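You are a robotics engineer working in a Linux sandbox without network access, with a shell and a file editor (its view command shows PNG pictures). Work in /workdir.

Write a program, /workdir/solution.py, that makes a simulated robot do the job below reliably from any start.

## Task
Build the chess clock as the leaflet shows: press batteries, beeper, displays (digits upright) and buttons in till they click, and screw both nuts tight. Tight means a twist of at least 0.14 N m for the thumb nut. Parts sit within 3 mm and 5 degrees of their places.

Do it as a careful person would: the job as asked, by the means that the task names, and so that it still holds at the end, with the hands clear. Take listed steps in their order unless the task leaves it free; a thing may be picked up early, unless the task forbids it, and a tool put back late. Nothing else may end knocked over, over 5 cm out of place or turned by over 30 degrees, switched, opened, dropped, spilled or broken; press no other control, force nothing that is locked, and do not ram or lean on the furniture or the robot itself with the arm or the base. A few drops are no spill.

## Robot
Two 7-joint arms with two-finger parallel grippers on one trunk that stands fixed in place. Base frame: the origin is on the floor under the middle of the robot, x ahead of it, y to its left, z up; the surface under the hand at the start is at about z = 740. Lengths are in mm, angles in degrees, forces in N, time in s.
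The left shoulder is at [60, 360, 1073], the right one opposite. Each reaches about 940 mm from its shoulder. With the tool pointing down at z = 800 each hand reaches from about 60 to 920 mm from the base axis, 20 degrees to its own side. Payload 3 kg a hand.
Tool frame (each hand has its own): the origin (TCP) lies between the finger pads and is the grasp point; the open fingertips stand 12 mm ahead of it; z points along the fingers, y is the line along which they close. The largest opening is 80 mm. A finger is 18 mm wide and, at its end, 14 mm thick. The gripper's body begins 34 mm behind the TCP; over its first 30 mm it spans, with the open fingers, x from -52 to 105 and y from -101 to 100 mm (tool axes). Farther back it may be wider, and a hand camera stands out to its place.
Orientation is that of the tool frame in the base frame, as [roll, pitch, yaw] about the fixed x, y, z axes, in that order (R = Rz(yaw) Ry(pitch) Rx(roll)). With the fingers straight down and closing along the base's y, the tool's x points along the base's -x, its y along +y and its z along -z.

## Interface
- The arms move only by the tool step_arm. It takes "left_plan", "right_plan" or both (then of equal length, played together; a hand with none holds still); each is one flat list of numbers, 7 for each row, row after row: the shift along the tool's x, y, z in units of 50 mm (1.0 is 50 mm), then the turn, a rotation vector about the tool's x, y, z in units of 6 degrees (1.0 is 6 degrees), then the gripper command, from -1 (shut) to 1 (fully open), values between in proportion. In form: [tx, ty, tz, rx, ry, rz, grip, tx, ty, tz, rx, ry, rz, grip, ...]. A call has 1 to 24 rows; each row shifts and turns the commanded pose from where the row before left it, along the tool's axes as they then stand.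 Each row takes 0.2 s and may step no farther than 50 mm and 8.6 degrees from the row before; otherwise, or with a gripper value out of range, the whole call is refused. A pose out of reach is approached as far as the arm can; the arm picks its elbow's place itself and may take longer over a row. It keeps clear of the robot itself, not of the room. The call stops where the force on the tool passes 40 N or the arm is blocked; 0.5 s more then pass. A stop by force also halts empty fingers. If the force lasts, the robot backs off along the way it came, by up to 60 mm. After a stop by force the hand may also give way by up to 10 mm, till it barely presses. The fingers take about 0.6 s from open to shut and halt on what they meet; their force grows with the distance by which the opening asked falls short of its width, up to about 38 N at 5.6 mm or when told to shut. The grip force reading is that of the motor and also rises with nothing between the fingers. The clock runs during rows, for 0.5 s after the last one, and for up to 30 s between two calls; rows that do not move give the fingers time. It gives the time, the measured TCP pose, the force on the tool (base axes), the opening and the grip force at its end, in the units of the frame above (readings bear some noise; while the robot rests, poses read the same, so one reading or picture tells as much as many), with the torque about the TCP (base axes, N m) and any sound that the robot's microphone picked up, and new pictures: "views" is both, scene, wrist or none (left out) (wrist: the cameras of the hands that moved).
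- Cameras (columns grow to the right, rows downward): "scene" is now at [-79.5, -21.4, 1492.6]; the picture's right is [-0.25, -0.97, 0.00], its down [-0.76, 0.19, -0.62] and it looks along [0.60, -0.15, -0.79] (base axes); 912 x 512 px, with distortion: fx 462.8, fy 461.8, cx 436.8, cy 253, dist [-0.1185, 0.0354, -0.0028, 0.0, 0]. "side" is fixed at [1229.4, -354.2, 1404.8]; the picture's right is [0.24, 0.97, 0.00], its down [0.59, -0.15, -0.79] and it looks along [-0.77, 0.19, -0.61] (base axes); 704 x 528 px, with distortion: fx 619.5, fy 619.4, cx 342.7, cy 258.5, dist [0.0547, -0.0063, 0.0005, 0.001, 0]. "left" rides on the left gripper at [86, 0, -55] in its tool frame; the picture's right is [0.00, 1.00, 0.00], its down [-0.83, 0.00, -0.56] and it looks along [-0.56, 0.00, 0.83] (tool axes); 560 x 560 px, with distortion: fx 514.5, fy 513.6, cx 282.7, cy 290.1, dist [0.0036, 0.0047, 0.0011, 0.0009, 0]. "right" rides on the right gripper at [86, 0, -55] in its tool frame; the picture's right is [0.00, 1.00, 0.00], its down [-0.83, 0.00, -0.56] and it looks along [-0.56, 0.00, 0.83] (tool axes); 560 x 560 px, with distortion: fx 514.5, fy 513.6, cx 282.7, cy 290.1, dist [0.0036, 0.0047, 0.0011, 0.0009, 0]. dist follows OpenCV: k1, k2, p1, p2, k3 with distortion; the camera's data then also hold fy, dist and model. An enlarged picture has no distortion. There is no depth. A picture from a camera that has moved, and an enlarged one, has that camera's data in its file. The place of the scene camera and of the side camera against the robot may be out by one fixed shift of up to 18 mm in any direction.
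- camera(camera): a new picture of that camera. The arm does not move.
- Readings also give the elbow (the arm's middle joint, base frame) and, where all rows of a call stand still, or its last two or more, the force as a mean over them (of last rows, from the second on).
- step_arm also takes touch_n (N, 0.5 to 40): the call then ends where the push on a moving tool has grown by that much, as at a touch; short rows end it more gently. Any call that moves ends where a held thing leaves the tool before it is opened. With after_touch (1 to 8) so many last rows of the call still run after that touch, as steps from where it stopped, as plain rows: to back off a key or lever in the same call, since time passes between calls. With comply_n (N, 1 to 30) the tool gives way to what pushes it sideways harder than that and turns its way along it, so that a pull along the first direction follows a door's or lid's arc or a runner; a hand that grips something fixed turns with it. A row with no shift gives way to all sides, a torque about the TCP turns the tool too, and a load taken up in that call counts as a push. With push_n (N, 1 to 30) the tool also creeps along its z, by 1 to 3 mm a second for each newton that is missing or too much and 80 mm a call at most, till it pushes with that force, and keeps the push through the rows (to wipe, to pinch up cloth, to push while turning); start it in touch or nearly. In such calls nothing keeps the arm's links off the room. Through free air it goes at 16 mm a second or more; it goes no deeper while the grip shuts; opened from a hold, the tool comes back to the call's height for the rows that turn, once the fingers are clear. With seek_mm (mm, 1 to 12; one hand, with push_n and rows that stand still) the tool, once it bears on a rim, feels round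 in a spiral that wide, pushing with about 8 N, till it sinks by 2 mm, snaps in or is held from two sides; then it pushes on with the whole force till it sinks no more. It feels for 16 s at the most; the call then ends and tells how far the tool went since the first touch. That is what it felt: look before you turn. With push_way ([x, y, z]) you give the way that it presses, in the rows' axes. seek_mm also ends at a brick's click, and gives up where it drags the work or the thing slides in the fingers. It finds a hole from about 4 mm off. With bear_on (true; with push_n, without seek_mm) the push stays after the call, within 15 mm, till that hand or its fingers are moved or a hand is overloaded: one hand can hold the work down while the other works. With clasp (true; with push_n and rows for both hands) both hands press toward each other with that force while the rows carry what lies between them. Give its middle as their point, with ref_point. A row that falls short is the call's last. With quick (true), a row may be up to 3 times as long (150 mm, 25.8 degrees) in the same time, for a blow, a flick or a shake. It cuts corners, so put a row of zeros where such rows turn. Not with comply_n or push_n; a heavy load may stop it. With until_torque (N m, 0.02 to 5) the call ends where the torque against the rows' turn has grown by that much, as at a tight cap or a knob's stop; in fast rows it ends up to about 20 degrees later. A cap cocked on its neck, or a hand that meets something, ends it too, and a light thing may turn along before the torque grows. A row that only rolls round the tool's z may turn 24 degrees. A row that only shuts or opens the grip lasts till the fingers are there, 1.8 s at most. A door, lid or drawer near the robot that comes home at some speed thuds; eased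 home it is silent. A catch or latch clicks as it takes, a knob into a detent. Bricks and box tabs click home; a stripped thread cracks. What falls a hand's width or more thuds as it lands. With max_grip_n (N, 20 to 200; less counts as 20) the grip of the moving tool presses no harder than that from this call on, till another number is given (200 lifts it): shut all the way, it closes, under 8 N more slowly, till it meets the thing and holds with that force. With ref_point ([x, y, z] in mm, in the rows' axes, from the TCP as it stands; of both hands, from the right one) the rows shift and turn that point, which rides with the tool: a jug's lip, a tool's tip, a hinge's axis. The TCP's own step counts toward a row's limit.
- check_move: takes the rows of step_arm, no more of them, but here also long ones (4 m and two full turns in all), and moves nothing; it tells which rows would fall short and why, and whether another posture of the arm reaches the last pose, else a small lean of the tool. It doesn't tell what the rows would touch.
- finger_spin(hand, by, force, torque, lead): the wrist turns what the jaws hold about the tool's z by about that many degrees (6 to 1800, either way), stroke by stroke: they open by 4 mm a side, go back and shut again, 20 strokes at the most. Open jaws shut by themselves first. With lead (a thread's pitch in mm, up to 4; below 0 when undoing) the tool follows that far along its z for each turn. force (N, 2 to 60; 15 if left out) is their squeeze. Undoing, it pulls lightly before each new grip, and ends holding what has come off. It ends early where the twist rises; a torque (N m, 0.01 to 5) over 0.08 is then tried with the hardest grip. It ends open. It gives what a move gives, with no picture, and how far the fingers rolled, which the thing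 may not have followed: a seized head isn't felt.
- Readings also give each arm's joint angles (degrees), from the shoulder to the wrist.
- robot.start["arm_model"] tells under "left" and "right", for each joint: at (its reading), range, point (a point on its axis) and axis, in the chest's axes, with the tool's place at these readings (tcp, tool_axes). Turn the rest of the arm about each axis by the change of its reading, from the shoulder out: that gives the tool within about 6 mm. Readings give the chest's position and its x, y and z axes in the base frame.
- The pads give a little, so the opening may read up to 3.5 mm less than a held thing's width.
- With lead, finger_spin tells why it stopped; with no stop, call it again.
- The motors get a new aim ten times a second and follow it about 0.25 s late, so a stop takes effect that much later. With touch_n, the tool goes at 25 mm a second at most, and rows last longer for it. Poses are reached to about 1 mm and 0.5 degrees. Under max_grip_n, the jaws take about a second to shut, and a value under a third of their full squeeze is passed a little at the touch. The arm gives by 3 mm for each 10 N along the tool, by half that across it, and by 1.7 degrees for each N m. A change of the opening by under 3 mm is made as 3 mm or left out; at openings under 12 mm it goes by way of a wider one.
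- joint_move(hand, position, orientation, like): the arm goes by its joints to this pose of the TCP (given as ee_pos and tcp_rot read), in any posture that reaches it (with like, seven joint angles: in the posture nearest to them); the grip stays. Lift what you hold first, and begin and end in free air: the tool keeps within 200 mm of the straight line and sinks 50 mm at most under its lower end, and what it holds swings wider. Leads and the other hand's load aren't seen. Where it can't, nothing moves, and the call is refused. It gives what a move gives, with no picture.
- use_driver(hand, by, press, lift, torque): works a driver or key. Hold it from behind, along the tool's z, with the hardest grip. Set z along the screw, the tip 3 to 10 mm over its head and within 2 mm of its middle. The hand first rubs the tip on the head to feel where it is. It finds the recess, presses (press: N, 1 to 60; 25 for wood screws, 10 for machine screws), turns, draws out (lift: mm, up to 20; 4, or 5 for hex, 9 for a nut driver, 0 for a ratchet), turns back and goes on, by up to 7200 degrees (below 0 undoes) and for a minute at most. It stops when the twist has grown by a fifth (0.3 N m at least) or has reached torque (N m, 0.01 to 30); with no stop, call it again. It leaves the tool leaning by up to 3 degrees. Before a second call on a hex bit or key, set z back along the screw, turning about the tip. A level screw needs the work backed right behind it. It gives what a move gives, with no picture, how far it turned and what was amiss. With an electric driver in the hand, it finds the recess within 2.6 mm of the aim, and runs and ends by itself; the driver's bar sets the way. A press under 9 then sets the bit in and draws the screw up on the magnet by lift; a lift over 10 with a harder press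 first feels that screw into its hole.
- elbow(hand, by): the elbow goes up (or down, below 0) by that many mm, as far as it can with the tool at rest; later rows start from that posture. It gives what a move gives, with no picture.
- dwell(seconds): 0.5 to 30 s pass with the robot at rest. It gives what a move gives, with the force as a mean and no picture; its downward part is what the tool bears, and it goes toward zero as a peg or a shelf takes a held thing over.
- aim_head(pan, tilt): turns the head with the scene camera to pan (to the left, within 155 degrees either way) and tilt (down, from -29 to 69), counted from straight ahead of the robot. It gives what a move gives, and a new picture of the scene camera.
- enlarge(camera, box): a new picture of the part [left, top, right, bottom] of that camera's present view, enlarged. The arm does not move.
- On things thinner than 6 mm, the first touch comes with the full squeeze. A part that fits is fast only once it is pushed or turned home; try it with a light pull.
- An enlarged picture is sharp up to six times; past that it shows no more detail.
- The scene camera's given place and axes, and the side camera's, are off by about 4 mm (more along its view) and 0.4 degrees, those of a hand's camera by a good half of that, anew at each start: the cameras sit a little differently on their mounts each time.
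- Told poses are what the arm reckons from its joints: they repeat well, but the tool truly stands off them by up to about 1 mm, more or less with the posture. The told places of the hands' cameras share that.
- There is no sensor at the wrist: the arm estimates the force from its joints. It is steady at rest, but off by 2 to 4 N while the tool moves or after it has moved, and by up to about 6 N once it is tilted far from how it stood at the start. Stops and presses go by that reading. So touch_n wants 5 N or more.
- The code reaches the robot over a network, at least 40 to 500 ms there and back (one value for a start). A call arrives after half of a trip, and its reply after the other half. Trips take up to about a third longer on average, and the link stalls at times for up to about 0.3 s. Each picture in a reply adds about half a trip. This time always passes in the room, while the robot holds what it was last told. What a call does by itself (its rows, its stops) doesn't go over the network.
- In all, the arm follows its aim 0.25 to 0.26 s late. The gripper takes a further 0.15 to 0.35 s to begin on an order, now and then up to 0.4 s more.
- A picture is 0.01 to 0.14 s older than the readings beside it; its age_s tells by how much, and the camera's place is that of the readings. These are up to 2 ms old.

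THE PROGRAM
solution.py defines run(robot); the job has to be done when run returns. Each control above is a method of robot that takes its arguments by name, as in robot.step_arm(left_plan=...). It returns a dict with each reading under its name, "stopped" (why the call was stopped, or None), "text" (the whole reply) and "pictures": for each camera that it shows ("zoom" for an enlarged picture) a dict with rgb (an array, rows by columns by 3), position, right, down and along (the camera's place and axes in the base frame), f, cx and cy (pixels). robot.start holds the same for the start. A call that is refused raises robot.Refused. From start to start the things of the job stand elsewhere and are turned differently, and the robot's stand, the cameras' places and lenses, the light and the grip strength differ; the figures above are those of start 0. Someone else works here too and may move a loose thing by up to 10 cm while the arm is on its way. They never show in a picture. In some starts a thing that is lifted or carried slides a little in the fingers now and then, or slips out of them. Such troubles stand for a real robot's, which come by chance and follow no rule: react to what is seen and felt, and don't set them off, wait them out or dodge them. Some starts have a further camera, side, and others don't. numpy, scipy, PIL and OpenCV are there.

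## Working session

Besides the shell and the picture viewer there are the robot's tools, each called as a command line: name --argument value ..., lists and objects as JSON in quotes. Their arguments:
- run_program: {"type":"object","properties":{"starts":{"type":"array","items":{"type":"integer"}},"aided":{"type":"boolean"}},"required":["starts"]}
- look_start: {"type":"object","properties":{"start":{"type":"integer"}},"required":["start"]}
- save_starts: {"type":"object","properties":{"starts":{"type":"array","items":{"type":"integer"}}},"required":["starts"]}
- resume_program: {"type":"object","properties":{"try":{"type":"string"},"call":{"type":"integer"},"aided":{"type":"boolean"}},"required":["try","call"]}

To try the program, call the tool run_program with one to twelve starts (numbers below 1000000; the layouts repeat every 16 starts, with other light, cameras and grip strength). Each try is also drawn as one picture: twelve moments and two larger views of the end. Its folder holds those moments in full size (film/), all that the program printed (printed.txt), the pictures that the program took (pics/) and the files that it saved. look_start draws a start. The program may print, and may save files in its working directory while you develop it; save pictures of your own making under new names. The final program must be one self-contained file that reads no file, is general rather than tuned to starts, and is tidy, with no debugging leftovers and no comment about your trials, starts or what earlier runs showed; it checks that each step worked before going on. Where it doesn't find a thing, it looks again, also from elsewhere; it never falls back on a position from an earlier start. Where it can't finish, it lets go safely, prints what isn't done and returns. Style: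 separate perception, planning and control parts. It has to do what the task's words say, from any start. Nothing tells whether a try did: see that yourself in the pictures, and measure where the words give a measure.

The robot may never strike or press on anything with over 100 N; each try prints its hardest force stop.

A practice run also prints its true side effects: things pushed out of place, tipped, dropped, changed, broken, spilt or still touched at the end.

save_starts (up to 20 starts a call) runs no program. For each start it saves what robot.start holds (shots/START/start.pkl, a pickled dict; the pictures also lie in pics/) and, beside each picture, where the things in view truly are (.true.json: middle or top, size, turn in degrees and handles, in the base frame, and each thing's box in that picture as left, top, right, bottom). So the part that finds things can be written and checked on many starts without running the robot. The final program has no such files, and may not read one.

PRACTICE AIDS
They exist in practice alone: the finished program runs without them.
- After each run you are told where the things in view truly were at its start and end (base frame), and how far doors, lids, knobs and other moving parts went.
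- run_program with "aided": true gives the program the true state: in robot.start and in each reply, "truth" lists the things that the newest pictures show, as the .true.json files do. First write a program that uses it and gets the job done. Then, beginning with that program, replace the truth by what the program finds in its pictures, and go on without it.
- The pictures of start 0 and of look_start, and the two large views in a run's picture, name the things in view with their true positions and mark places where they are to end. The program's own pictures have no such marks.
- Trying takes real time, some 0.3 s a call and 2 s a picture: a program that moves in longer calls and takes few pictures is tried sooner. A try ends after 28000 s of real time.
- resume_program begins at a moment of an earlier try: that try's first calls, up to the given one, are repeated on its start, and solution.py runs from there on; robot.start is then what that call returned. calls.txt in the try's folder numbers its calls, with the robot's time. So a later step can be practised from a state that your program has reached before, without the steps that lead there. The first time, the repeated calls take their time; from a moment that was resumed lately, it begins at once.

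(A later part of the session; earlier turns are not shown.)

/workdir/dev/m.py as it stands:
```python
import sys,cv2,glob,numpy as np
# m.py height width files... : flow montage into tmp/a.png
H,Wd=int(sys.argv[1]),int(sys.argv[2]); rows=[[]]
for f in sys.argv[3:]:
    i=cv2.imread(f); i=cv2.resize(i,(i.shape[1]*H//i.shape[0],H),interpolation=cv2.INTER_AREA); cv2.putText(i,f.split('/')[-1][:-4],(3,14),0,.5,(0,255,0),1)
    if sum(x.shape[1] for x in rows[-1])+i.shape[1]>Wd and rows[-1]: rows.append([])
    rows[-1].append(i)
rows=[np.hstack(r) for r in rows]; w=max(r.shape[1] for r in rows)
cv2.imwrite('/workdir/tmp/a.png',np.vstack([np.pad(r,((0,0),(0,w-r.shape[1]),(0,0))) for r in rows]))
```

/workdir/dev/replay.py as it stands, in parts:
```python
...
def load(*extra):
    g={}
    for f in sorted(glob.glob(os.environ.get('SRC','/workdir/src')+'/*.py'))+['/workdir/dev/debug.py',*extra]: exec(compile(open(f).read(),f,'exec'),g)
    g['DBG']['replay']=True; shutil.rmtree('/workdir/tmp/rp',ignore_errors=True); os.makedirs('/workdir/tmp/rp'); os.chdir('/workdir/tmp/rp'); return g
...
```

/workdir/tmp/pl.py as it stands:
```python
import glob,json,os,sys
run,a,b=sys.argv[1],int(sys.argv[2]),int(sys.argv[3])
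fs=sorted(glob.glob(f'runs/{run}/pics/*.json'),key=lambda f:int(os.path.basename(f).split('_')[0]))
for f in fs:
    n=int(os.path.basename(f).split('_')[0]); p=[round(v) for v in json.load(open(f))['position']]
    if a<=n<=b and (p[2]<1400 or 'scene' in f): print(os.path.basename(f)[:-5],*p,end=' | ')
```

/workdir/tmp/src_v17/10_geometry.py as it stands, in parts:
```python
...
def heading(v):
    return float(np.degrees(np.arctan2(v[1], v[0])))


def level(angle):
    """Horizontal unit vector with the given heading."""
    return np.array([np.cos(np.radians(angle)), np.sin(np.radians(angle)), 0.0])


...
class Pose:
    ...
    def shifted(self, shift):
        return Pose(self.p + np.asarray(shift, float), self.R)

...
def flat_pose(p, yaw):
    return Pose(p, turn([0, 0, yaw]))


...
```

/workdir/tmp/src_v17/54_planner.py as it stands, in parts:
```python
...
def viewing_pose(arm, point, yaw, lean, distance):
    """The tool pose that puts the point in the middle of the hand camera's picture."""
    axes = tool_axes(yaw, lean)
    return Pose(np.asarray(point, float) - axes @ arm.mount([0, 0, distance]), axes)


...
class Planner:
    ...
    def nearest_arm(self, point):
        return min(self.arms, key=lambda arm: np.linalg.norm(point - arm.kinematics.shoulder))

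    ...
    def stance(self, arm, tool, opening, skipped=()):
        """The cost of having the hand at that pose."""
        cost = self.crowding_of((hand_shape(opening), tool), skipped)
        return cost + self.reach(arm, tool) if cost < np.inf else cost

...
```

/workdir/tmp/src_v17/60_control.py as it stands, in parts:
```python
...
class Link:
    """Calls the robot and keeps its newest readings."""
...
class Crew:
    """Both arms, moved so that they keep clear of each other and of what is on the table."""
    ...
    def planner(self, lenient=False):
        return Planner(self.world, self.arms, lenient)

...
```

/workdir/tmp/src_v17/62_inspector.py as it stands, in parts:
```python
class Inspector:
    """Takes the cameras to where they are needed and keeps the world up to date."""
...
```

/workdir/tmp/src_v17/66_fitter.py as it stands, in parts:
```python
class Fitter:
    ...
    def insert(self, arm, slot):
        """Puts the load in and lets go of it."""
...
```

run_program --starts '[2084,2085,2086,2087,2088,2089,2090,2091,2092,2093,2098,2099]'

```text
start 2084: the program ran to its end; ended at 1880 s after 868 calls; force stops 0; side effects: none; picture: runs/081_start2084/film.png
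truly, at the start (base frame, mm): clock case middle [610.0, -30.0, 764.0], turned -90.0 degrees; circuit board middle [599.0, 169.0, 763.0], turned -168.0 degrees; rocker bar middle [572.0, -230.0, 760.0], turned -90.0 degrees; clock cover middle [790.0, -337.0, 754.0], turned -30.0 degrees; white plunger middle [481.0, -50.0, 758.0], turned 117.0 degrees; black plunger middle [426.0, -258.0, 758.0], turned -174.0 degrees; battery middle [499.0, 58.0, 747.0], turned -48.0 degrees; battery middle [760.0, 169.0, 747.0], turned 135.0 degrees; beeper middle [516.0, -90.0, 747.0], turned 152.0 degrees; clock display middle [433.0, 202.0, 747.0], turned 110.0 degrees; clock display middle [698.0, 4.0, 747.0], turned 77.0 degrees; push button middle [760.0, -60.0, 746.0], turned -87.0 degrees; push button middle [541.0, -288.0, 754.0], turned -166.0 degrees; push button middle [548.0, -136.0, 746.0], turned -2.0 degrees; push button middle [690.0, -477.0, 746.0], turned -175.0 degrees; thumb nut middle [449.0, -437.0, 747.0], turned 173.0 degrees
truly, at the end (base frame, mm): clock case middle [606.0, -28.0, 764.0], turned -88.0 degrees; circuit board middle [592.0, -29.0, 770.0], turned -88.0 degrees; rocker bar middle [639.0, -27.0, 770.0], turned -88.0 degrees; clock cover middle [606.0, -28.0, 780.0], turned -88.0 degrees; white plunger middle [639.0, 22.0, 794.0], turned 134.0 degrees; black plunger middle [642.0, -77.0, 793.0], turned -157.0 degrees; battery middle [593.0, -69.0, 755.0], turned -88.0 degrees; battery middle [590.0, 11.0, 755.0], turned 92.0 degrees; beeper middle [592.0, -29.0, 753.0], turned 109.0 degrees; clock display middle [606.0, -70.0, 773.0], turned -88.0 degrees; clock display middle [603.0, 13.0, 773.0], turned -88.0 degrees; push button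 middle [576.0, -69.0, 777.0], turned -118.0 degrees; push button middle [574.0, -17.0, 777.0], turned -132.0 degrees; push button middle [575.0, -43.0, 777.0], turned -53.0 degrees; push button middle [573.0, 9.0, 777.0], turned 3.0 degrees; thumb nut middle [576.0, -102.0, 788.0], turned 151.0 degrees
Setback: the nut is not where it was.
The chess clock is built.

start 2085: the program ran to its end; ended at 1754 s after 825 calls; force stops 0; side effects: none; picture: runs/081_start2085/film.png
truly, at the start (base frame, mm): clock case middle [587.0, -93.0, 764.0], turned -87.0 degrees; circuit board middle [750.0, 259.0, 759.0], turned 14.0 degrees; rocker bar middle [572.0, -280.0, 760.0], turned -90.0 degrees; clock cover middle [726.0, -316.0, 754.0], turned -77.0 degrees; white plunger middle [601.0, -447.0, 766.0], turned -140.0 degrees; black plunger middle [651.0, -442.0, 758.0], turned 37.0 degrees; battery middle [465.0, 281.0, 747.0], turned 39.0 degrees; battery middle [554.0, 40.0, 747.0], turned 11.0 degrees; beeper middle [501.0, -156.0, 747.0], turned 67.0 degrees; clock display middle [510.0, 114.0, 751.0], turned -50.0 degrees; clock display middle [608.0, 121.0, 755.0], turned -19.0 degrees; push button middle [630.0, -330.0, 746.0], turned -166.0 degrees; push button middle [713.0, -52.0, 746.0], turned 108.0 degrees; push button middle [690.0, -147.0, 746.0], turned 5.0 degrees; push button middle [560.0, -534.0, 746.0], turned 48.0 degrees; thumb nut middle [444.0, -299.0, 747.0], turned 174.0 degrees
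truly, at the end (base frame, mm): clock case middle [587.0, -100.0, 764.0], turned -87.0 degrees; circuit board middle [572.0, -101.0, 770.0], turned -88.0 degrees; rocker bar middle [621.0, -98.0, 770.0], turned -87.0 degrees; clock cover middle [587.0, -100.0, 780.0], turned -88.0 degrees; white plunger middle [619.0, -49.0, 794.0], turned -92.0 degrees; black plunger middle [624.0, -149.0, 793.0], turned 24.0 degrees; battery middle [571.0, -60.0, 755.0], turned 93.0 degrees; battery middle [575.0, -140.0, 755.0], turned 93.0 degrees; beeper middle [573.0, -100.0, 753.0], turned 129.0 degrees; clock display middle [586.0, -142.0, 773.0], turned -88.0 degrees; clock display middle [582.0, -58.0, 773.0], turned -88.0 degrees; push button middle [555.0, -114.0, 777.0], turned -40.0 degrees; push button middle [554.0, -88.0, 777.0], turned -133.0 degrees; push button middle [553.0, -62.0, 777.0], turned 3.0 degrees; push button middle [556.0, -140.0, 777.0], turned 13.0 degrees; thumb nut middle [558.0, -174.0, 788.0], turned -151.0 degrees
The chess clock is built.

start 2086: the program ran to its end; ended at 1950 s after 855 calls; force stops 0; side effects: none; picture: runs/081_start2086/film.png
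truly, at the start (base frame, mm): clock case middle [518.0, -144.0, 764.0], turned -76.0 degrees; circuit board middle [703.0, -155.0, 747.0], turned 83.0 degrees; rocker bar middle [539.0, -336.0, 760.0], turned -89.0 degrees; clock cover middle [649.0, -347.0, 754.0], turned -89.0 degrees; white plunger middle [478.0, -449.0, 766.0], turned -143.0 degrees; black plunger middle [500.0, -619.0, 758.0], turned 124.0 degrees; battery middle [665.0, -16.0, 747.0], turned 89.0 degrees; battery middle [402.0, -111.0, 747.0], turned -24.0 degrees; beeper middle [475.0, 115.0, 755.0], turned -39.0 degrees; clock display middle [407.0, -36.0, 747.0], turned 72.0 degrees; clock display middle [650.0, 180.0, 755.0], turned 36.0 degrees; push button middle [740.0, -338.0, 746.0], turned 143.0 degrees; push button middle [625.0, -167.0, 746.0], turned 57.0 degrees; push button middle [415.0, -189.0, 746.0], turned 172.0 degrees; push button middle [639.0, -492.0, 746.0], turned 179.0 degrees; thumb nut middle [501.0, -350.0, 755.0], turned 68.0 degrees
truly, at the end (base frame, mm): clock case middle [513.0, -152.0, 764.0], turned -79.0 degrees; circuit board middle [499.0, -154.0, 770.0], turned -79.0 degrees; rocker bar middle [546.0, -145.0, 770.0], turned -78.0 degrees; clock cover middle [513.0, -151.0, 780.0], turned -79.0 degrees; white plunger middle [537.0, -96.0, 794.0], turned -86.0 degrees; black plunger middle [557.0, -194.0, 793.0], turned 165.0 degrees; battery middle [491.0, -115.0, 755.0], turned 101.0 degrees; battery middle [507.0, -194.0, 755.0], turned -79.0 degrees; beeper middle [499.0, -155.0, 753.0], turned -13.0 degrees; clock display middle [503.0, -110.0, 773.0], turned -79.0 degrees; clock display middle [519.0, -193.0, 773.0], turned -79.0 degrees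; push button middle [489.0, -196.0, 777.0], turned 176.0 degrees; push button middle [474.0, -119.0, 777.0], turned -170.0 degrees; push button middle [479.0, -145.0, 777.0], turned -126.0 degrees; push button middle [484.0, -170.0, 777.0], turned -31.0 degrees; thumb nut middle [467.0, -87.0, 788.0], turned 80.0 degrees
The chess clock is built.

start 2087: the program ran to its end; ended at 2100 s after 1006 calls; force stops 1, the hardest at 40 N; side effects: none; picture: runs/081_start2087/film.png
truly, at the start (base frame, mm): clock case middle [725.0, 7.0, 764.0], turned -90.0 degrees; circuit board middle [738.0, 198.0, 763.0], turned -67.0 degrees; rocker bar middle [672.0, -180.0, 760.0], turned -90.0 degrees; clock cover middle [877.0, -284.0, 754.0], turned -22.0 degrees; white plunger middle [813.0, -111.0, 758.0], turned 172.0 degrees; black plunger middle [857.0, -135.0, 758.0], turned 147.0 degrees; battery middle [586.0, 404.0, 747.0], turned -18.0 degrees; battery middle [594.0, 242.0, 755.0], turned 49.0 degrees; beeper middle [630.0, -11.0, 747.0], turned -134.0 degrees; clock display middle [839.0, 238.0, 747.0], turned -75.0 degrees; clock display middle [534.0, 194.0, 747.0], turned -105.0 degrees; push button middle [825.0, -49.0, 746.0], turned 12.0 degrees; push button middle [616.0, -61.0, 746.0], turned -1.0 degrees; push button middle [574.0, 5.0, 746.0], turned -136.0 degrees; push button middle [622.0, 31.0, 746.0], turned 13.0 degrees; thumb nut middle [628.0, -312.0, 755.0], turned -54.0 degrees
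truly, at the end (base frame, mm): clock case middle [626.0, 6.0, 764.0], turned -135.0 degrees; circuit board middle [616.0, 16.0, 770.0], turned -135.0 degrees; rocker bar middle [649.0, -18.0, 770.0], turned -135.0 degrees; clock cover middle [625.0, 6.0, 780.0], turned -135.0 degrees; white plunger middle [684.0, 18.0, 794.0], turned -144.0 degrees; black plunger middle [614.0, -54.0, 793.0], turned -109.0 degrees; battery middle [644.0, 44.0, 755.0], turned -135.0 degrees; battery middle [587.0, -13.0, 755.0], turned 45.0 degrees; beeper middle [616.0, 16.0, 753.0], turned 138.0 degrees; clock display middle [595.0, -22.0, 773.0], turned -135.0 degrees; clock display middle [654.0, 37.0, 773.0], turned -135.0 degrees; push button middle [575.0, 1.0, 777.0], turned -166.0 degrees; push button middle [612.0, 38.0, 777.0], turned -12.0 degrees; push button middle [631.0, 56.0, 777.0], turned 115.0 degrees; push button middle [594.0, 19.0, 777.0], turned -144.0 degrees; thumb nut middle [551.0, -23.0, 788.0], turned -37.0 degrees
Setback: there is no room for the fingers round the button.
Setback: the fingers closed to 0.0 mm on the button.
Setback: there is no room for the fingers round the button.
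Setback: the right arm was stopped: stopped in row 1 (right hand): the force on the tool passed its limit at 40 N (the readings are from after the stop); the commanded pose is now the measured one.
Setback: there is no room for the fingers round the button.
The chess clock is built.

start 2088: the program ran to its end; ended at 2082 s after 1036 calls; force stops 0; side effects: none; picture: runs/081_start2088/film.png
truly, at the start (base frame, mm): clock case middle [801.0, 42.0, 764.0], turned -89.0 degrees; circuit board middle [609.0, 403.0, 757.0], turned 166.0 degrees; rocker bar middle [682.0, -83.0, 760.0], turned -91.0 degrees; clock cover middle [818.0, -204.0, 754.0], turned -110.0 degrees; white plunger middle [628.0, -159.0, 766.0], turned 104.0 degrees; black plunger middle [658.0, 151.0, 758.0], turned -2.0 degrees; battery middle [869.0, 219.0, 747.0], turned -107.0 degrees; battery middle [524.0, 189.0, 747.0], turned 102.0 degrees; beeper middle [711.0, 118.0, 747.0], turned -83.0 degrees; clock display middle [577.0, 43.0, 747.0], turned 19.0 degrees; clock display middle [588.0, 237.0, 754.0], turned -131.0 degrees; push button middle [650.0, -18.0, 754.0], turned -142.0 degrees; push button middle [677.0, 45.0, 746.0], turned -42.0 degrees; push button middle [683.0, -356.0, 746.0], turned -103.0 degrees; push button middle [653.0, -266.0, 754.0], turned 164.0 degrees; thumb nut middle [623.0, -317.0, 747.0], turned 123.0 degrees
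truly, at the end (base frame, mm): clock case middle [581.0, 84.0, 764.0], turned -89.0 degrees; circuit board middle [566.0, 83.0, 770.0], turned -89.0 degrees; rocker bar middle [615.0, 84.0, 770.0], turned -89.0 degrees; clock cover middle [581.0, 83.0, 780.0], turned -89.0 degrees; white plunger middle [614.0, 134.0, 794.0], turned 135.0 degrees; black plunger middle [616.0, 33.0, 793.0], turned -46.0 degrees; battery middle [567.0, 43.0, 755.0], turned -90.0 degrees; battery middle [566.0, 123.0, 755.0], turned -89.0 degrees; beeper middle [567.0, 83.0, 753.0], turned -112.0 degrees; clock display middle [579.0, 41.0, 773.0], turned -89.0 degrees; clock display middle [578.0, 125.0, 773.0], turned -90.0 degrees; push button middle [548.0, 96.0, 777.0], turned -100.0 degrees; push button middle [549.0, 70.0, 777.0], turned 137.0 degrees; push button middle [548.0, 122.0, 777.0], turned 2.0 degrees; push button middle [549.0, 44.0, 777.0], turned -56.0 degrees; thumb nut middle [549.0, 10.0, 788.0], turned 131.0 degrees
Setback: the left arm was stopped: stopped in row 11 (left hand): the held thing left the tool; the commanded pose is now the measured one.
Setback: the battery is not where it was.
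Setback: the board does not go in.
The chess clock is built.

start 2089: the program ran to its end; ended at 2385 s after 968 calls; force stops 0; side effects: none; picture: runs/081_start2089/film.png
truly, at the start (base frame, mm): clock case middle [646.0, -56.0, 764.0], turned 89.0 degrees; circuit board middle [749.0, 128.0, 759.0], turned -23.0 degrees; rocker bar middle [642.0, -261.0, 760.0], turned -90.0 degrees; clock cover middle [750.0, -310.0, 754.0], turned -90.0 degrees; white plunger middle [569.0, -382.0, 766.0], turned -79.0 degrees; black plunger middle [615.0, -516.0, 758.0], turned 81.0 degrees; battery middle [496.0, 169.0, 747.0], turned 101.0 degrees; battery middle [755.0, -137.0, 747.0], turned 99.0 degrees; beeper middle [501.0, -44.0, 747.0], turned -109.0 degrees; clock display middle [519.0, 284.0, 747.0], turned -88.0 degrees; clock display middle [589.0, 141.0, 755.0], turned -18.0 degrees; push button middle [899.0, -318.0, 746.0], turned -73.0 degrees; push button middle [668.0, -510.0, 746.0], turned 61.0 degrees; push button middle [842.0, -156.0, 746.0], turned -16.0 degrees; push button middle [711.0, -184.0, 746.0], turned 79.0 degrees; thumb nut middle [516.0, -452.0, 750.0], turned 103.0 degrees
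truly, at the end (base frame, mm): clock case middle [644.0, -56.0, 764.0], turned 88.0 degrees; circuit board middle [659.0, -57.0, 770.0], turned 88.0 degrees; rocker bar middle [611.0, -55.0, 770.0], turned -92.0 degrees; clock cover middle [645.0, -55.0, 780.0], turned 88.0 degrees; white plunger middle [608.0, -103.0, 794.0], turned -51.0 degrees; black plunger middle [613.0, -3.0, 793.0], turned 139.0 degrees; battery middle [656.0, -96.0, 755.0], turned 88.0 degrees; battery middle [660.0, -17.0, 755.0], turned 88.0 degrees; beeper middle [658.0, -57.0, 753.0], turned -111.0 degrees; clock display middle [648.0, -14.0, 773.0], turned 88.0 degrees; clock display middle [645.0, -98.0, 773.0], turned 88.0 degrees; push button middle [678.0, -18.0, 777.0], turned -10.0 degrees; push button middle [675.0, -96.0, 777.0], turned 2.0 degrees; push button middle [676.0, -70.0, 777.0], turned -136.0 degrees; push button middle [677.0, -44.0, 777.0], turned -46.0 degrees; thumb nut middle [679.0, 16.0, 788.0], turned 34.0 degrees
Setback: the fingers closed to 0.0 mm on the battery.
The chess clock is built.

start 2090: the program ran to its end; ended at 1597 s after 813 calls; force stops 0; side effects: none; picture: runs/081_start2090/film.png
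truly, at the start (base frame, mm): clock case middle [660.0, -30.0, 764.0], turned -90.0 degrees; circuit board middle [789.0, 167.0, 752.0], turned 78.0 degrees; rocker bar middle [609.0, -219.0, 760.0], turned -91.0 degrees; clock cover middle [802.0, -305.0, 754.0], turned -106.0 degrees; white plunger middle [569.0, -235.0, 766.0], turned -15.0 degrees; black plunger middle [618.0, -482.0, 758.0], turned -115.0 degrees; battery middle [613.0, 137.0, 754.0], turned -96.0 degrees; battery middle [653.0, 143.0, 755.0], turned 76.0 degrees; beeper middle [756.0, 344.0, 755.0], turned 22.0 degrees; clock display middle [509.0, 187.0, 747.0], turned -106.0 degrees; clock display middle [761.0, -64.0, 747.0], turned 167.0 degrees; push button middle [573.0, 97.0, 746.0], turned -101.0 degrees; push button middle [628.0, -324.0, 754.0], turned 89.0 degrees; push button middle [737.0, -168.0, 746.0], turned -58.0 degrees; push button middle [699.0, -149.0, 746.0], turned 120.0 degrees; thumb nut middle [561.0, -96.0, 747.0], turned -134.0 degrees
truly, at the end (base frame, mm): clock case middle [660.0, -32.0, 764.0], turned -89.0 degrees; circuit board middle [647.0, -33.0, 770.0], turned -89.0 degrees; rocker bar middle [694.0, -32.0, 770.0], turned -89.0 degrees; clock cover middle [661.0, -32.0, 780.0], turned -90.0 degrees; white plunger middle [695.0, 18.0, 794.0], turned -1.0 degrees; black plunger middle [695.0, -82.0, 793.0], turned -70.0 degrees; battery middle [647.0, -72.0, 755.0], turned -89.0 degrees; battery middle [646.0, 8.0, 755.0], turned 90.0 degrees; beeper middle [646.0, -32.0, 753.0], turned -22.0 degrees; clock display middle [658.0, 9.0, 773.0], turned -89.0 degrees; clock display middle [659.0, -75.0, 773.0], turned -89.0 degrees; push button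 middle [628.0, 6.0, 777.0], turned 6.0 degrees; push button middle [629.0, -72.0, 777.0], turned -99.0 degrees; push button middle [629.0, -46.0, 777.0], turned -45.0 degrees; push button middle [628.0, -20.0, 777.0], turned -136.0 degrees; thumb nut middle [629.0, -106.0, 788.0], turned -133.0 degrees
The chess clock is built.

start 2091: the program ran to its end; ended at 2028 s after 920 calls; force stops 0; side effects: none; picture: runs/081_start2091/film.png
truly, at the start (base frame, mm): clock case middle [553.0, -17.0, 764.0], turned 177.0 degrees; circuit board middle [728.0, 108.0, 747.0], turned -110.0 degrees; rocker bar middle [572.0, -180.0, 760.0], turned -90.0 degrees; clock cover middle [705.0, -201.0, 754.0], turned -95.0 degrees; white plunger middle [651.0, -331.0, 758.0], turned 138.0 degrees; black plunger middle [802.0, -254.0, 758.0], turned 166.0 degrees; battery middle [617.0, 401.0, 755.0], turned -25.0 degrees; battery middle [528.0, 307.0, 755.0], turned -14.0 degrees; beeper middle [597.0, 102.0, 747.0], turned -93.0 degrees; clock display middle [753.0, 279.0, 751.0], turned 139.0 degrees; clock display middle [519.0, 171.0, 752.0], turned -124.0 degrees; push button middle [529.0, 104.0, 746.0], turned -177.0 degrees; push button middle [440.0, -223.0, 746.0], turned 153.0 degrees; push button middle [533.0, -438.0, 746.0], turned 171.0 degrees; push button middle [436.0, -160.0, 746.0], turned -89.0 degrees; thumb nut middle [622.0, -334.0, 750.0], turned -91.0 degrees
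truly, at the end (base frame, mm): clock case middle [551.0, -19.0, 764.0], turned 176.0 degrees; circuit board middle [553.0, -5.0, 770.0], turned 176.0 degrees; rocker bar middle [549.0, -52.0, 770.0], turned 176.0 degrees; clock cover middle [551.0, -19.0, 780.0], turned 176.0 degrees; white plunger middle [598.0, -56.0, 794.0], turned -166.0 degrees; black plunger middle [499.0, -48.0, 793.0], turned -169.0 degrees; battery middle [513.0, -2.0, 755.0], turned -5.0 degrees; battery middle [592.0, -8.0, 755.0], turned -5.0 degrees; beeper middle [553.0, -5.0, 753.0], turned -21.0 degrees; clock display middle [594.0, -20.0, 773.0], turned 176.0 degrees; clock display middle [510.0, -14.0, 773.0], turned 176.0 degrees; push button middle [593.0, 10.0, 777.0], turned 87.0 degrees; push button middle [515.0, 16.0, 777.0], turned -25.0 degrees; push button middle [567.0, 12.0, 777.0], turned -45.0 degrees; push button middle [541.0, 14.0, 777.0], turned 82.0 degrees; thumb nut middle [481.0, 18.0, 788.0], turned 175.0 degrees
Setback: the button is not where it was.
The chess clock is built.

start 2092: the program ran to its end; ended at 1522 s after 786 calls; force stops 0; side effects: none; picture: runs/081_start2092/film.png
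truly, at the start (base frame, mm): clock case middle [656.0, 73.0, 764.0], turned 1.0 degrees; circuit board middle [759.0, 212.0, 759.0], turned -141.0 degrees; rocker bar middle [622.0, -180.0, 760.0], turned -90.0 degrees; clock cover middle [774.0, -167.0, 754.0], turned -172.0 degrees; white plunger middle [734.0, -281.0, 758.0], turned 66.0 degrees; black plunger middle [552.0, -52.0, 758.0], turned -75.0 degrees; battery middle [494.0, 320.0, 747.0], turned 157.0 degrees; battery middle [697.0, -47.0, 747.0], turned -12.0 degrees; beeper middle [515.0, 97.0, 747.0], turned -55.0 degrees; clock display middle [502.0, 183.0, 747.0], turned 122.0 degrees; clock display middle [645.0, 402.0, 747.0], turned -94.0 degrees; push button middle [814.0, 73.0, 746.0], turned 152.0 degrees; push button middle [763.0, -25.0, 746.0], turned 102.0 degrees; push button middle [532.0, -175.0, 754.0], turned -97.0 degrees; push button middle [633.0, -466.0, 746.0], turned -150.0 degrees; thumb nut middle [526.0, -434.0, 747.0], turned 122.0 degrees
truly, at the end (base frame, mm): clock case middle [657.0, 67.0, 764.0], turned 1.0 degrees; circuit board middle [658.0, 52.0, 770.0], turned 1.0 degrees; rocker bar middle [656.0, 100.0, 770.0], turned 2.0 degrees; clock cover middle [657.0, 66.0, 780.0], turned 1.0 degrees; white plunger middle [606.0, 99.0, 793.0], turned 112.0 degrees; black plunger middle [706.0, 101.0, 794.0], turned -59.0 degrees; battery middle [617.0, 52.0, 755.0], turned -178.0 degrees; battery middle [697.0, 53.0, 755.0], turned 1.0 degrees; beeper middle [657.0, 53.0, 753.0], turned 16.0 degrees; clock display middle [699.0, 65.0, 773.0], turned 1.0 degrees; clock display middle [615.0, 63.0, 773.0], turned 1.0 degrees; push button middle [697.0, 35.0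, 777.0], turned 45.0 degrees; push button middle [619.0, 33.0, 777.0], turned -89.0 degrees; push button middle [645.0, 33.0, 777.0], turned -39.0 degrees; push button middle [671.0, 34.0, 777.0], turned -133.0 degrees; thumb nut middle [731.0, 36.0, 788.0], turned 121.0 degrees
The chess clock is built.

start 2093: the program ran to its end; ended at 3200 s after 1696 calls; force stops 0; side effects: clock nut on the floor; picture: runs/081_start2093/film.png
truly, at the start (base frame, mm): clock case middle [633.0, 39.0, 764.0], turned -91.0 degrees; circuit board middle [671.0, 227.0, 762.0], turned 85.0 degrees; rocker bar middle [566.0, -158.0, 760.0], turned -88.0 degrees; clock cover middle [704.0, -198.0, 754.0], turned -97.0 degrees; white plunger middle [787.0, -369.0, 758.0], turned 93.0 degrees; black plunger middle [560.0, -394.0, 758.0], turned 17.0 degrees; battery middle [516.0, 447.0, 747.0], turned 17.0 degrees; battery middle [491.0, 196.0, 755.0], turned 162.0 degrees; beeper middle [434.0, 228.0, 747.0], turned 69.0 degrees; clock display middle [521.0, 64.0, 747.0], turned 103.0 degrees; clock display middle [460.0, 106.0, 747.0], turned -90.0 degrees; push button middle [754.0, 78.0, 746.0], turned -82.0 degrees; push button middle [468.0, 17.0, 746.0], turned -54.0 degrees; push button middle [591.0, -249.0, 754.0], turned -102.0 degrees; push button middle [528.0, -124.0, 754.0], turned -60.0 degrees; thumb nut middle [425.0, -372.0, 747.0], turned -2.0 degrees
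truly, at the end (base frame, mm): clock case middle [635.0, 38.0, 764.0], turned -92.0 degrees; circuit board middle [621.0, 39.0, 770.0], turned -92.0 degrees; rocker bar middle [669.0, 37.0, 770.0], turned -92.0 degrees; clock cover middle [635.0, 39.0, 780.0], turned -92.0 degrees; white plunger middle [787.0, -369.0, 758.0], turned 93.0 degrees; black plunger middle [560.0, -394.0, 758.0], turned 17.0 degrees; battery middle [622.0, 79.0, 755.0], turned -92.0 degrees; battery middle [619.0, -1.0, 755.0], turned 88.0 degrees; beeper middle [621.0, 39.0, 753.0], turned 52.0 degrees; clock display middle [632.0, -4.0, 773.0], turned -92.0 degrees; clock display middle [635.0, 80.0, 773.0], turned -92.0 degrees; push button middle [602.0, 0.0, 777.0], turned -158.0 degrees; push button middle [605.0, 78.0, 777.0], turned -4.0 degrees; push button middle [603.0, 26.0, 777.0], turned -47.0 degrees; push button middle [604.0, 52.0, 777.0], turned 42.0 degrees; thumb nut middle [245.0, -204.0, 7.0], turned 96.0 degrees
Setback: the right arm was stopped: stopped in row 1 (right hand): the held thing left the tool; the commanded pose is now the measured one.
Setback: no nut is to be seen.
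Setback: no nut is to be seen.
Setback: no nut is to be seen.
Setback: no nut is to be seen.
Setback: no nut is to be seen.
Setback: no nut is to be seen.
Setback: no nut is to be seen.
Setback: no nut is to be seen.
Setback: no nut is to be seen.
Setback: no nut is to be seen.
Setback: no nut is to be seen.
Setback: no nut is to be seen.
Setback: no nut is to be seen.
Setback: no nut is to be seen.
Setback: no nut is to be seen.
Setback: no nut is to be seen.
Setback: no nut is to be seen.
Setback: no nut is to be seen.
Setback: no nut is to be seen.
Not done: put the right nut in; tighten the right nut; put the white plunger in; put the black plunger in.

start 2098: the program ran to its end; ended at 2334 s after 1106 calls; force stops 0; side effects: none; picture: runs/081_start2098/film.png
truly, at the start (base frame, mm): clock case middle [790.0, -53.0, 764.0], turned -90.0 degrees; circuit board middle [846.0, 225.0, 753.0], turned -174.0 degrees; rocker bar middle [672.0, -280.0, 760.0], turned -90.0 degrees; clock cover middle [838.0, -382.0, 754.0], turned 37.0 degrees; white plunger middle [604.0, -532.0, 758.0], turned -100.0 degrees; black plunger middle [836.0, -245.0, 758.0], turned -58.0 degrees; battery middle [677.0, 29.0, 747.0], turned -177.0 degrees; battery middle [562.0, 32.0, 747.0], turned 160.0 degrees; beeper middle [697.0, -18.0, 747.0], turned -23.0 degrees; clock display middle [583.0, -85.0, 747.0], turned 78.0 degrees; clock display middle [694.0, -152.0, 747.0], turned 40.0 degrees; push button middle [532.0, -428.0, 746.0], turned 120.0 degrees; push button middle [616.0, -161.0, 746.0], turned -18.0 degrees; push button middle [627.0, -238.0, 754.0], turned -147.0 degrees; push button middle [754.0, -220.0, 746.0], turned 133.0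 degrees; thumb nut middle [645.0, -36.0, 747.0], turned 122.0 degrees
truly, at the end (base frame, mm): clock case middle [601.0, -38.0, 764.0], turned -89.0 degrees; circuit board middle [588.0, -38.0, 770.0], turned -89.0 degrees; rocker bar middle [636.0, -37.0, 770.0], turned -90.0 degrees; clock cover middle [602.0, -38.0, 780.0], turned -89.0 degrees; white plunger middle [636.0, 12.0, 794.0], turned -55.0 degrees; black plunger middle [636.0, -88.0, 793.0], turned -27.0 degrees; battery middle [587.0, 2.0, 755.0], turned 91.0 degrees; battery middle [588.0, -78.0, 755.0], turned 90.0 degrees; beeper middle [587.0, -38.0, 753.0], turned 38.0 degrees; clock display middle [599.0, 4.0, 773.0], turned -89.0 degrees; clock display middle [600.0, -80.0, 773.0], turned -89.0 degrees; push button middle [570.0, -78.0, 777.0], turned -78.0 degrees; push button middle [569.0, -26.0, 777.0], turned -122.0 degrees; push button middle [570.0, -52.0, 777.0], turned -45.0 degrees; push button middle [569.0, 0.0, 777.0], turned 3.0 degrees; thumb nut middle [568.0, 34.0, 788.0], turned 56.0 degrees
Setback: the right arm was stopped: stopped in row 4 (right hand): the held thing left the tool; the commanded pose is now the measured one.
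Setback: the right fingers met something.
Setback: the rocker bar cannot be put in as it is held.
Setback: the right arm was stopped: stopped in row 20 (right hand): the held thing left the tool; the commanded pose is now the measured one.
The chess clock is built.

start 2099: the program ran to its end; ended at 1969 s after 983 calls; force stops 0; side effects: none; picture: runs/081_start2099/film.png
truly, at the start (base frame, mm): clock case middle [746.0, -32.0, 764.0], turned -89.0 degrees; circuit board middle [648.0, 426.0, 756.0], turned -82.0 degrees; rocker bar middle [622.0, -180.0, 760.0], turned -90.0 degrees; clock cover middle [752.0, -234.0, 754.0], turned 108.0 degrees; white plunger middle [476.0, -236.0, 758.0], turned 15.0 degrees; black plunger middle [648.0, -370.0, 766.0], turned -95.0 degrees; battery middle [563.0, 125.0, 747.0], turned -77.0 degrees; battery middle [667.0, 108.0, 747.0], turned -19.0 degrees; beeper middle [506.0, -59.0, 747.0], turned -112.0 degrees; clock display middle [509.0, 386.0, 755.0], turned -18.0 degrees; clock display middle [729.0, 222.0, 752.0], turned 147.0 degrees; push button middle [728.0, 112.0, 746.0], turned 170.0 degrees; push button middle [588.0, 20.0, 746.0], turned -116.0 degrees; push button middle [484.0, 75.0, 746.0], turned 125.0 degrees; push button middle [835.0, -85.0, 746.0], turned -35.0 degrees; thumb nut middle [586.0, -22.0, 747.0], turned 154.0 degrees
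truly, at the end (base frame, mm): clock case middle [621.0, -6.0, 764.0], turned 174.0 degrees; circuit board middle [623.0, 8.0, 770.0], turned 174.0 degrees; rocker bar middle [618.0, -39.0, 770.0], turned -7.0 degrees; clock cover middle [622.0, -6.0, 780.0], turned 174.0 degrees; white plunger middle [669.0, -45.0, 793.0], turned 24.0 degrees; black plunger middle [569.0, -35.0, 794.0], turned -44.0 degrees; battery middle [663.0, 3.0, 755.0], turned -6.0 degrees; battery middle [583.0, 12.0, 755.0], turned -6.0 degrees; beeper middle [623.0, 8.0, 753.0], turned -163.0 degrees; clock display middle [580.0, 1.0, 773.0], turned 174.0 degrees; clock display middle [664.0, -8.0, 773.0], turned 173.0 degrees; push button middle [612.0, 28.0, 777.0], turned 38.0 degrees; push button middle [664.0, 22.0, 777.0], turned 97.0 degrees; push button middle [638.0, 25.0, 777.0], turned -52.0 degrees; push button middle [587.0, 31.0, 777.0], turned -49.0 degrees; thumb nut middle [552.0, 34.0, 788.0], turned 148.0 degrees
Setback: the left arm was stopped: stopped in row 8 (left hand): the held thing left the tool; the commanded pose is now the measured one.
Setback: the left arm was stopped: stopped in row 24 (left hand): the held thing left the tool; the commanded pose is now the measured one.
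Setback: the rocker bar does not go in.
Setback: the right arm was stopped: stopped in row 8 (right hand): the held thing left the tool; the commanded pose is now the measured one.
The chess clock is built.
```

```bash
cd /workdir; python tmp/pl.py 081_start2093 0 3000 | tr '|' '\n' | awk '{print}' | grep -n scene | head -4; python tmp/pl.py 081_start2093 640 830; echo; python tmp/pl.py 081_start2087 0 3000 | tr '|' '\n' | grep -B7 scene | tr '\n' '|'; grep -n "aim_head" runs/081_start2093/calls.txt | head -3;  grep -n "aim_head" runs/081_start2087/calls.txt
```

```text
2: 000_scene -73 1 1497 
4: 006_scene -72 -10 1500 
169: 803_scene -72 -10 1500 
181: 853_scene -72 -10 1500 
640_right 668 -48 893 | 650_zoom 584 -47 935 | 652_zoom 684 -49 934 | 655_zoom 655 -71 964 | 657_zoom 655 -21 964 | 659_zoom 656 -121 963 | 662_zoom 655 -70 878 | 672_zoom 702 24 984 | 673_zoom 702 24 984 | 675_zoom 602 26 883 | 676_right 602 26 883 | 687_zoom 519 163 936 | 689_right 518 64 936 | 692_right 603 25 908 | 702_zoom 519 112 907 | 712_zoom 518 114 907 | 722_right 602 26 908 | 732_right 603 26 908 | 742_right 602 25 907 | 751_right 603 26 904 | 762_right 603 25 904 | 774_right 603 26 903 | 785_zoom 363 -432 963 | 787_zoom 327 -396 963 | 789_zoom 398 -469 962 | 792_zoom 365 -434 878 | 803_scene -72 -10 1500 | 812_left 636 37 1089 | 817_right 479 0 1058 | 820_right 740 -2 1058 | 825_left 479 222 1061 | 828_left 741 222 1061 | 
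000_left 446 218 1102 | 000_scene -69 8 1503 | 000_right 520 -236 1119 | 006_scene -72 -10 1500 |--| 023_left 751 127 947 | 027_left 638 -82 948 | 031_left 676 71 978 | 035_left 644 10 978 | 042_zoom 534 8 958 | 044_zoom 520 56 958 | 046_zoom 548 -41 958 | 051_scene -72 -10 1500 | 062_zoom 697 52 958 | 064_zoom 709 3 959 | 066_zoom 684 101 960 | 070_zoom 697 49 874 | 084_scene -72 -10 1500 | 094_zoom 525 -71 959 | 096_zoom 520 -20 959 | 098_zoom 530 -120 959 | 103_scene -72 -10 1500 |--| 115_zoom 676 37 958 | 117_zoom 605 107 959 | 120_zoom 642 71 872 | 132_zoom 661 307 870 | 144_zoom 520 -61 958 | 146_zoom 520 -10 958 | 148_zoom 519 -111 957 | 158_scene -72 -10 1500 | 168_zoom 510 -65 957 | 170_zoom 510 -14 958 | 172_zoom 510 -115 957 | 176_scene -72 -10 1500 |--| 221_zoom 630 75 876 | 232_zoom 720 496 873 | 239_left 677 94 971 | 241_zoom 727 93 971 | 243_zoom 626 94 971 | 247_left 677 94 884 | 256_left 656 105 880 | 264_scene -72 -10 1500 |5:5 9.5 s aim_head
747:747 1586.7 s aim_head
796:796 1673.1 s aim_head
5:5 9.1 s aim_head
42:42 102.9 s aim_head
71:71 159.8 s aim_head
88:88 197.8 s aim_head
138:138 293.9 s aim_head
155:155 329.9 s aim_head
237:237 471.9 s aim_head
```

```bash
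cd /workdir && sed -n '728,747p' runs/081_start2093/calls.txt | tr '\n' ';'; echo; sed -n '120,138p' runs/081_start2087/calls.txt | tr '\n' ';'; P=runs/081_start2093/pics; Q=runs/081_start2087/pics; python dev/m.py 400 1700 $P/785_zoom.png $P/792_zoom.png $P/803_scene.png $Q/042_zoom.png $Q/062_zoom.png $Q/094_zoom.png $Q/144_zoom.png $Q/168_zoom.png $Q/161_zoom.png
```

```text
728 1564.8 s step_arm;729 1564.9 s enlarge;730 1566.1 s step_arm;731 1566.2 s enlarge;732 1567.4 s step_arm;733 1567.5 s enlarge;734 1569.7 s step_arm;735 1570.7 s step_arm;736 1570.7 s enlarge;737 1572.5 s step_arm;738 1574.2 s step_arm;739 1575.8 s step_arm;740 1577.4 s step_arm;741 1578.5 s step_arm;742 1579.9 s step_arm;743 1580.5 s step_arm;744 1582.1 s dwell;745 1584.6 s step_arm;746 1585.6 s step_arm;747 1586.7 s aim_head;
120 265.6 s step_arm;121 267.5 s joint_move;122 268.7 s step_arm;123 272.6 s step_arm;124 273.6 s step_arm;125 273.8 s enlarge;126 275.1 s step_arm;127 275.2 s enlarge;128 276.6 s step_arm;129 276.7 s enlarge;130 279.3 s step_arm;131 280.5 s step_arm;132 282.1 s step_arm;133 284.9 s step_arm;134 285.7 s step_arm;135 287.3 s dwell;136 291.7 s step_arm;137 292.7 s step_arm;138 293.9 s aim_head;
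```

View /workdir/tmp/a.png

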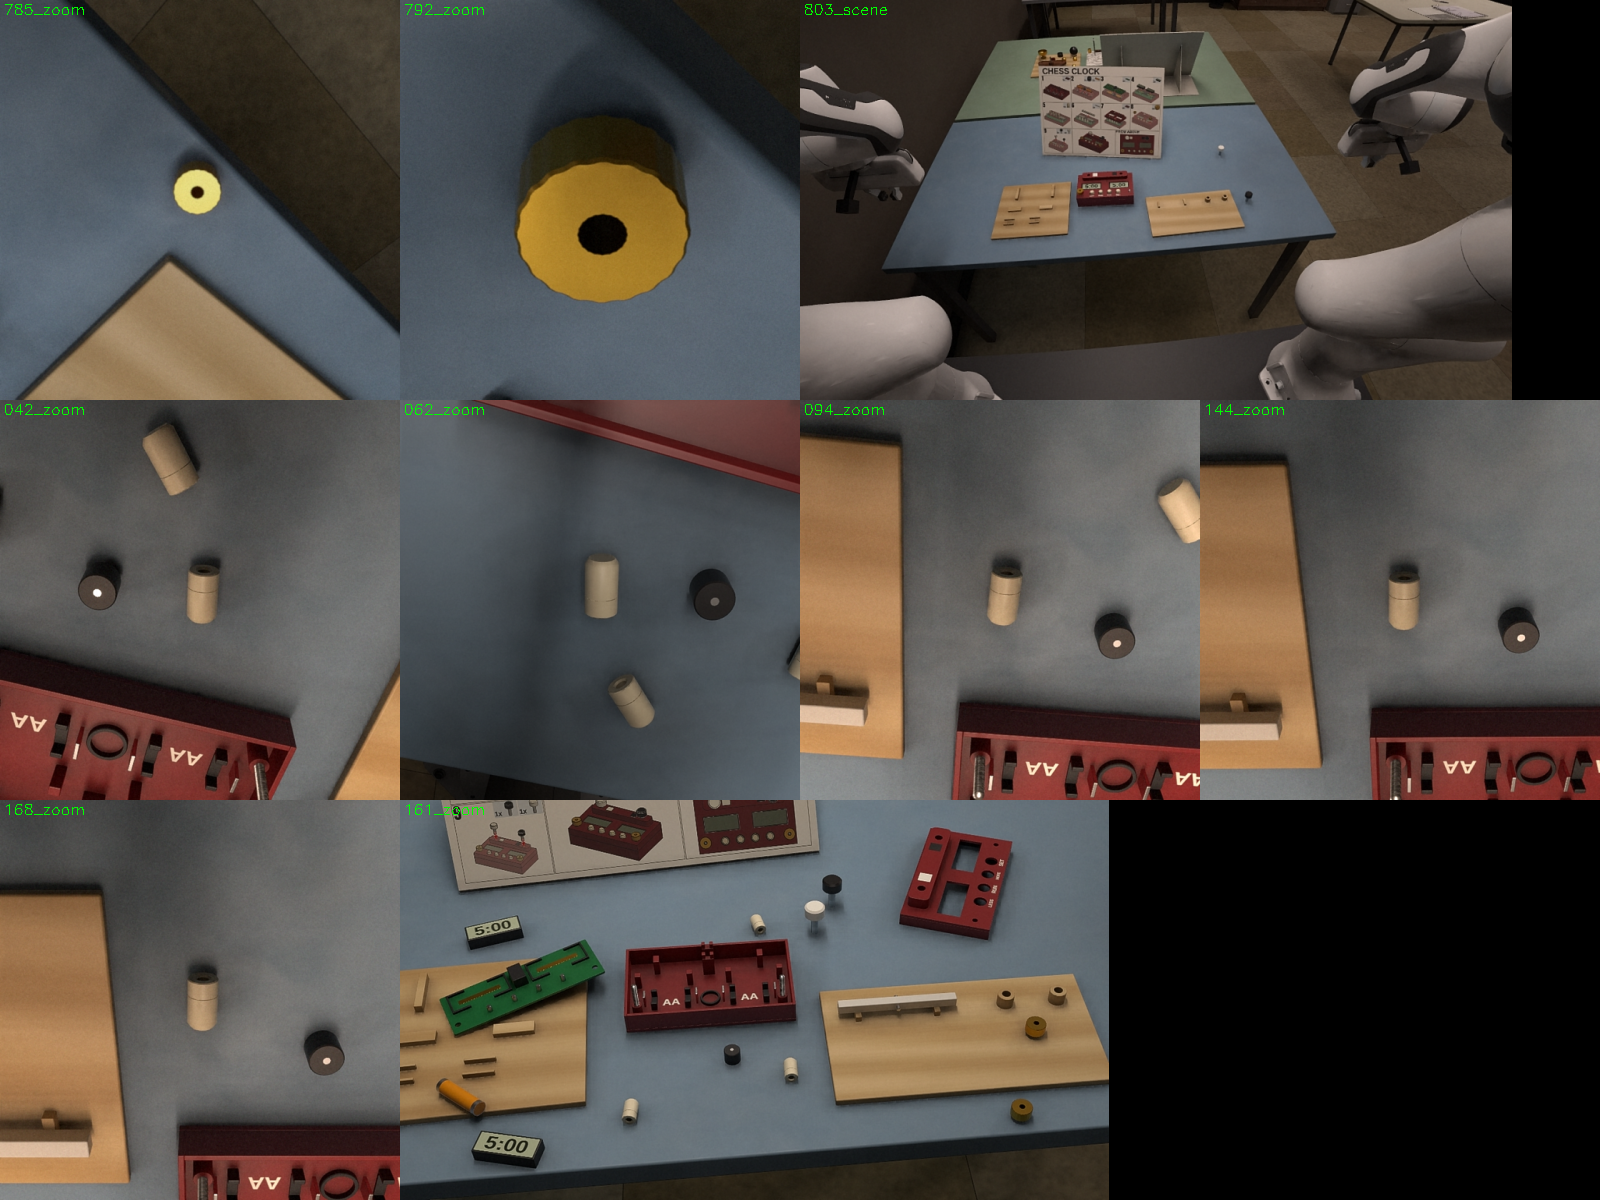

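```bash
cd /workdir && grep -n "push_n" -B4 -A5 src/66_fitter.py | head -90; grep -n "def triangulated" -A22 src/*.py; cat > tmp/st.py <<'E'
import sys,pickle,numpy as np,importlib,json
sys.path.insert(0,'.'); sys.path.insert(0,'tmp')
S=importlib.import_module(sys.argv[1])
for s in (2,3,7,8,1002,1003,1007,1008,2071):
    class R:
        start=pickle.load(open(f'shots/{s}/start.pkl','rb'))
        class Refused(Exception): pass
    crew=S.Crew(S.Link(R)); w=crew.world
    t=json.load(open(f'shots/{s}/pics/000_scene.true.json')); t=t if isinstance(t,list) else t['things']
    c=[x for x in t if x['name']=='clock case']
    if not c: continue
    c=c[0]; w.clock.pose=S.flat_pose([*c['centre'][:2],740],c['yaw']); w.things=[w.clock]; clock=w.clock; out=[]
    for arm in crew.arms:
        ok=''
        for yaw,lean,distance in S.Inspector.STANCES:
            outward=clock.centre-arm.kinematics.shoulder
            pose=S.viewing_pose(arm,clock.centre,S.heading(outward)+yaw,lean,distance)
            ok+=next((str(i) for i,back in enumerate((0,30,60)) if crew.planner().stance(arm,pose.shifted(-back*S.level(S.heading(outward))),80)<12),'-')
        out.append((arm.name,ok))
    print(s,c['centre'],crew.planner().nearest_arm(clock.pose.p).name,out)
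E
python tmp/st.py final_v17
```

```text
112-            arm = self.reach_for(slot, 4.3, 30)
113-            arm.set_opening(0)
114-            gripped = arm.width > 16
115-            rows = [arm.aim @ flat_pose([0, 0, 0], angle) for angle in range(3, 31, 3)]
116:            stopped = arm.play(rows, until_torque=torque, push_n=12) if gripped else ""
117-            arm.aim = arm.pose
118-            self.handler.release(arm, 11)
119-            if arm.expect(stopped, "torque"):
120-                return
121-        raise Setback(f"the {slot.name} does not get tight")
src/36_world.py:244:def triangulated(views, kind, guess):
src/36_world.py-245-    """The pose that a guess leads to: flat on its floor, unless the views speak against it."""
src/36_world.py-246-    shape = kind.shape
src/36_world.py-247-    rough = fit(views, shape, guess, [8, 8, 8, ASKEW, ASKEW, 10], stages_for(kind))
src/36_world.py-248-    free = best_refined(views, shape, [guess, rough], [2, 2, 2, 1 + kind.sway, 1 + kind.sway, 3])
src/36_world.py-249-    free = right_way_round(views, kind, free)
src/36_world.py-250-    flat = refine(views, shape, grounded(kind, free), [1.5, 1.5, 0.4, 0.05, 0.05, 2])
src/36_world.py-251-    return flat if edge_support(views, shape, flat) > 0.93 * edge_support(views, shape, free) else free
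src/36_world.py-252-
src/36_world.py-253-
src/36_world.py-254-def right_way_round(views, kind, pose):
src/36_world.py-255-    """Of a pose and its twin, the one that the thing's marks or its height speak for."""
src/36_world.py-256-    def evidence(pose):
src/36_world.py-257-        if kind is BUTTON:
src/36_world.py-258-            return groove_depth(views, pose)
src/36_world.py-259-        if kind is NUT:
src/36_world.py-260-            return sum(edge_support(views, kind.shape, way) for way in (pose, grounded(kind, pose)))
src/36_world.py-261-        return np.mean([mark_support(view, kind.shape, pose) for view in views])
src/36_world.py-262-
src/36_world.py-263-    if kind.twin is None:
src/36_world.py-264-        return pose
src/36_world.py-265-    rivals = [refine(views, kind.shape, rival, [1, 1, 1, 1, 1, 2]) for rival in (pose, pose @ kind.twin)]
src/36_world.py-266-    return max(rivals, key=evidence)
2 [790.0, -53.0, 764.0] right [('left', '-111---'), ('right', '-00022-')]
3 [746.0, -32.0, 764.0] right [('left', '-00022-'), ('right', '-00011-')]
7 [725.0, 7.0, 764.0] left [('left', '200011-'), ('right', '-00011-')]
8 [801.0, 42.0, 764.0] left [('left', '-000---'), ('right', '-111---')]
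1002 [660.0, -30.0, 764.0] right [('left', '100000-'), ('right', '000000-')]
1003 [553.0, -18.0, 764.0] right [('left', '0000001'), ('right', '0000000')]
1007 [671.0, 12.0, 764.0] left [('left', '100000-'), ('right', '100000-')]
1008 [690.0, -85.0, 764.0] right [('left', '-00022-'), ('right', '000000-')]
2071 [725.0, 7.0, 764.0] left [('left', '200011-'), ('right', '-00011-')]
```

```bash
cd /workdir && cat src/34_calibrate.py; grep -n "calibrated" src/*.py; grep -n "self.told\|self.camera =" src/30_view.py
```

```text
def calibrate(views, targets, doubt):
    """A camera's error on its mount, known to doubt (mm), and the poses of what it sees.

    Each target is a shape, its rough pose and the spread of that pose.
    """
    spreads = [[doubt] * 3 + [0.4] * 3] + [[0.2] * 3 + [0.04] * 3] * len(views)
    spreads += [spread for _, _, spread in targets]
    firmness = np.array(spreads, float).ravel() ** -2
    state, first_target = np.zeros((len(spreads), 6)), 1 + len(views)
    start = views[0].told.inverse() @ views[0].camera

    def arrange():
        correction = start.nudged(state[0])
        for view, error in zip(views, state[1:]):
            view.camera = view.told.nudged(error) @ correction
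        return correction, [pose.nudged(step) for (_, pose, _), step in zip(targets, state[first_target:])]

    for by_colour, reach in ROUGH_STAGES + FINE_STAGES:
        matches = [(index, seen) for index, pose in enumerate(arrange()[1])
                   for seen in matched_edges(views, targets[index][0], pose, by_colour, reach)]
        for _ in range(3):
            poses = arrange()[1]
            matrix, pull = np.diag(firmness), -firmness * state.ravel()
            for index, seen in matches:
                misses, camera = seen.misses(poses[index]), seen.view.camera
                slopes = np.zeros((len(seen), *state.shape))
                slopes[:, first_target + index] = seen.slopes(poses[index])
                shift = -slopes[:, first_target + index, :3]
                swing = np.radians(np.cross(poses[index](seen.points) - camera.p, shift))
                slopes[:, 0] = np.c_[shift @ seen.view.told.R, swing @ seen.view.told.R]
                slopes[:, 1 + views.index(seen.view)] = np.c_[shift, swing]
                slopes = slopes.reshape(len(seen), -1)
                weighted = slopes.T * seen.trust(misses, reach)
                matrix += weighted @ slopes
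                pull -= weighted @ misses
            state += np.linalg.solve(matrix, pull).reshape(state.shape)
    return arrange()


src/60_control.py:48:        self.correction, self.calibrated, self.palette = Pose(), False, None
src/62_inspector.py:86:        arm.correction, arm.calibrated, clock.pose, clock.doubt = correction, True, pose, 0.5
src/64_handler.py:136:        if arm.calibrated:
src/70_job.py:31:            if not arm.calibrated:
13:        self.told = camera_pose(picture)
14:        self.camera = self.told @ (correction or Pose())
```

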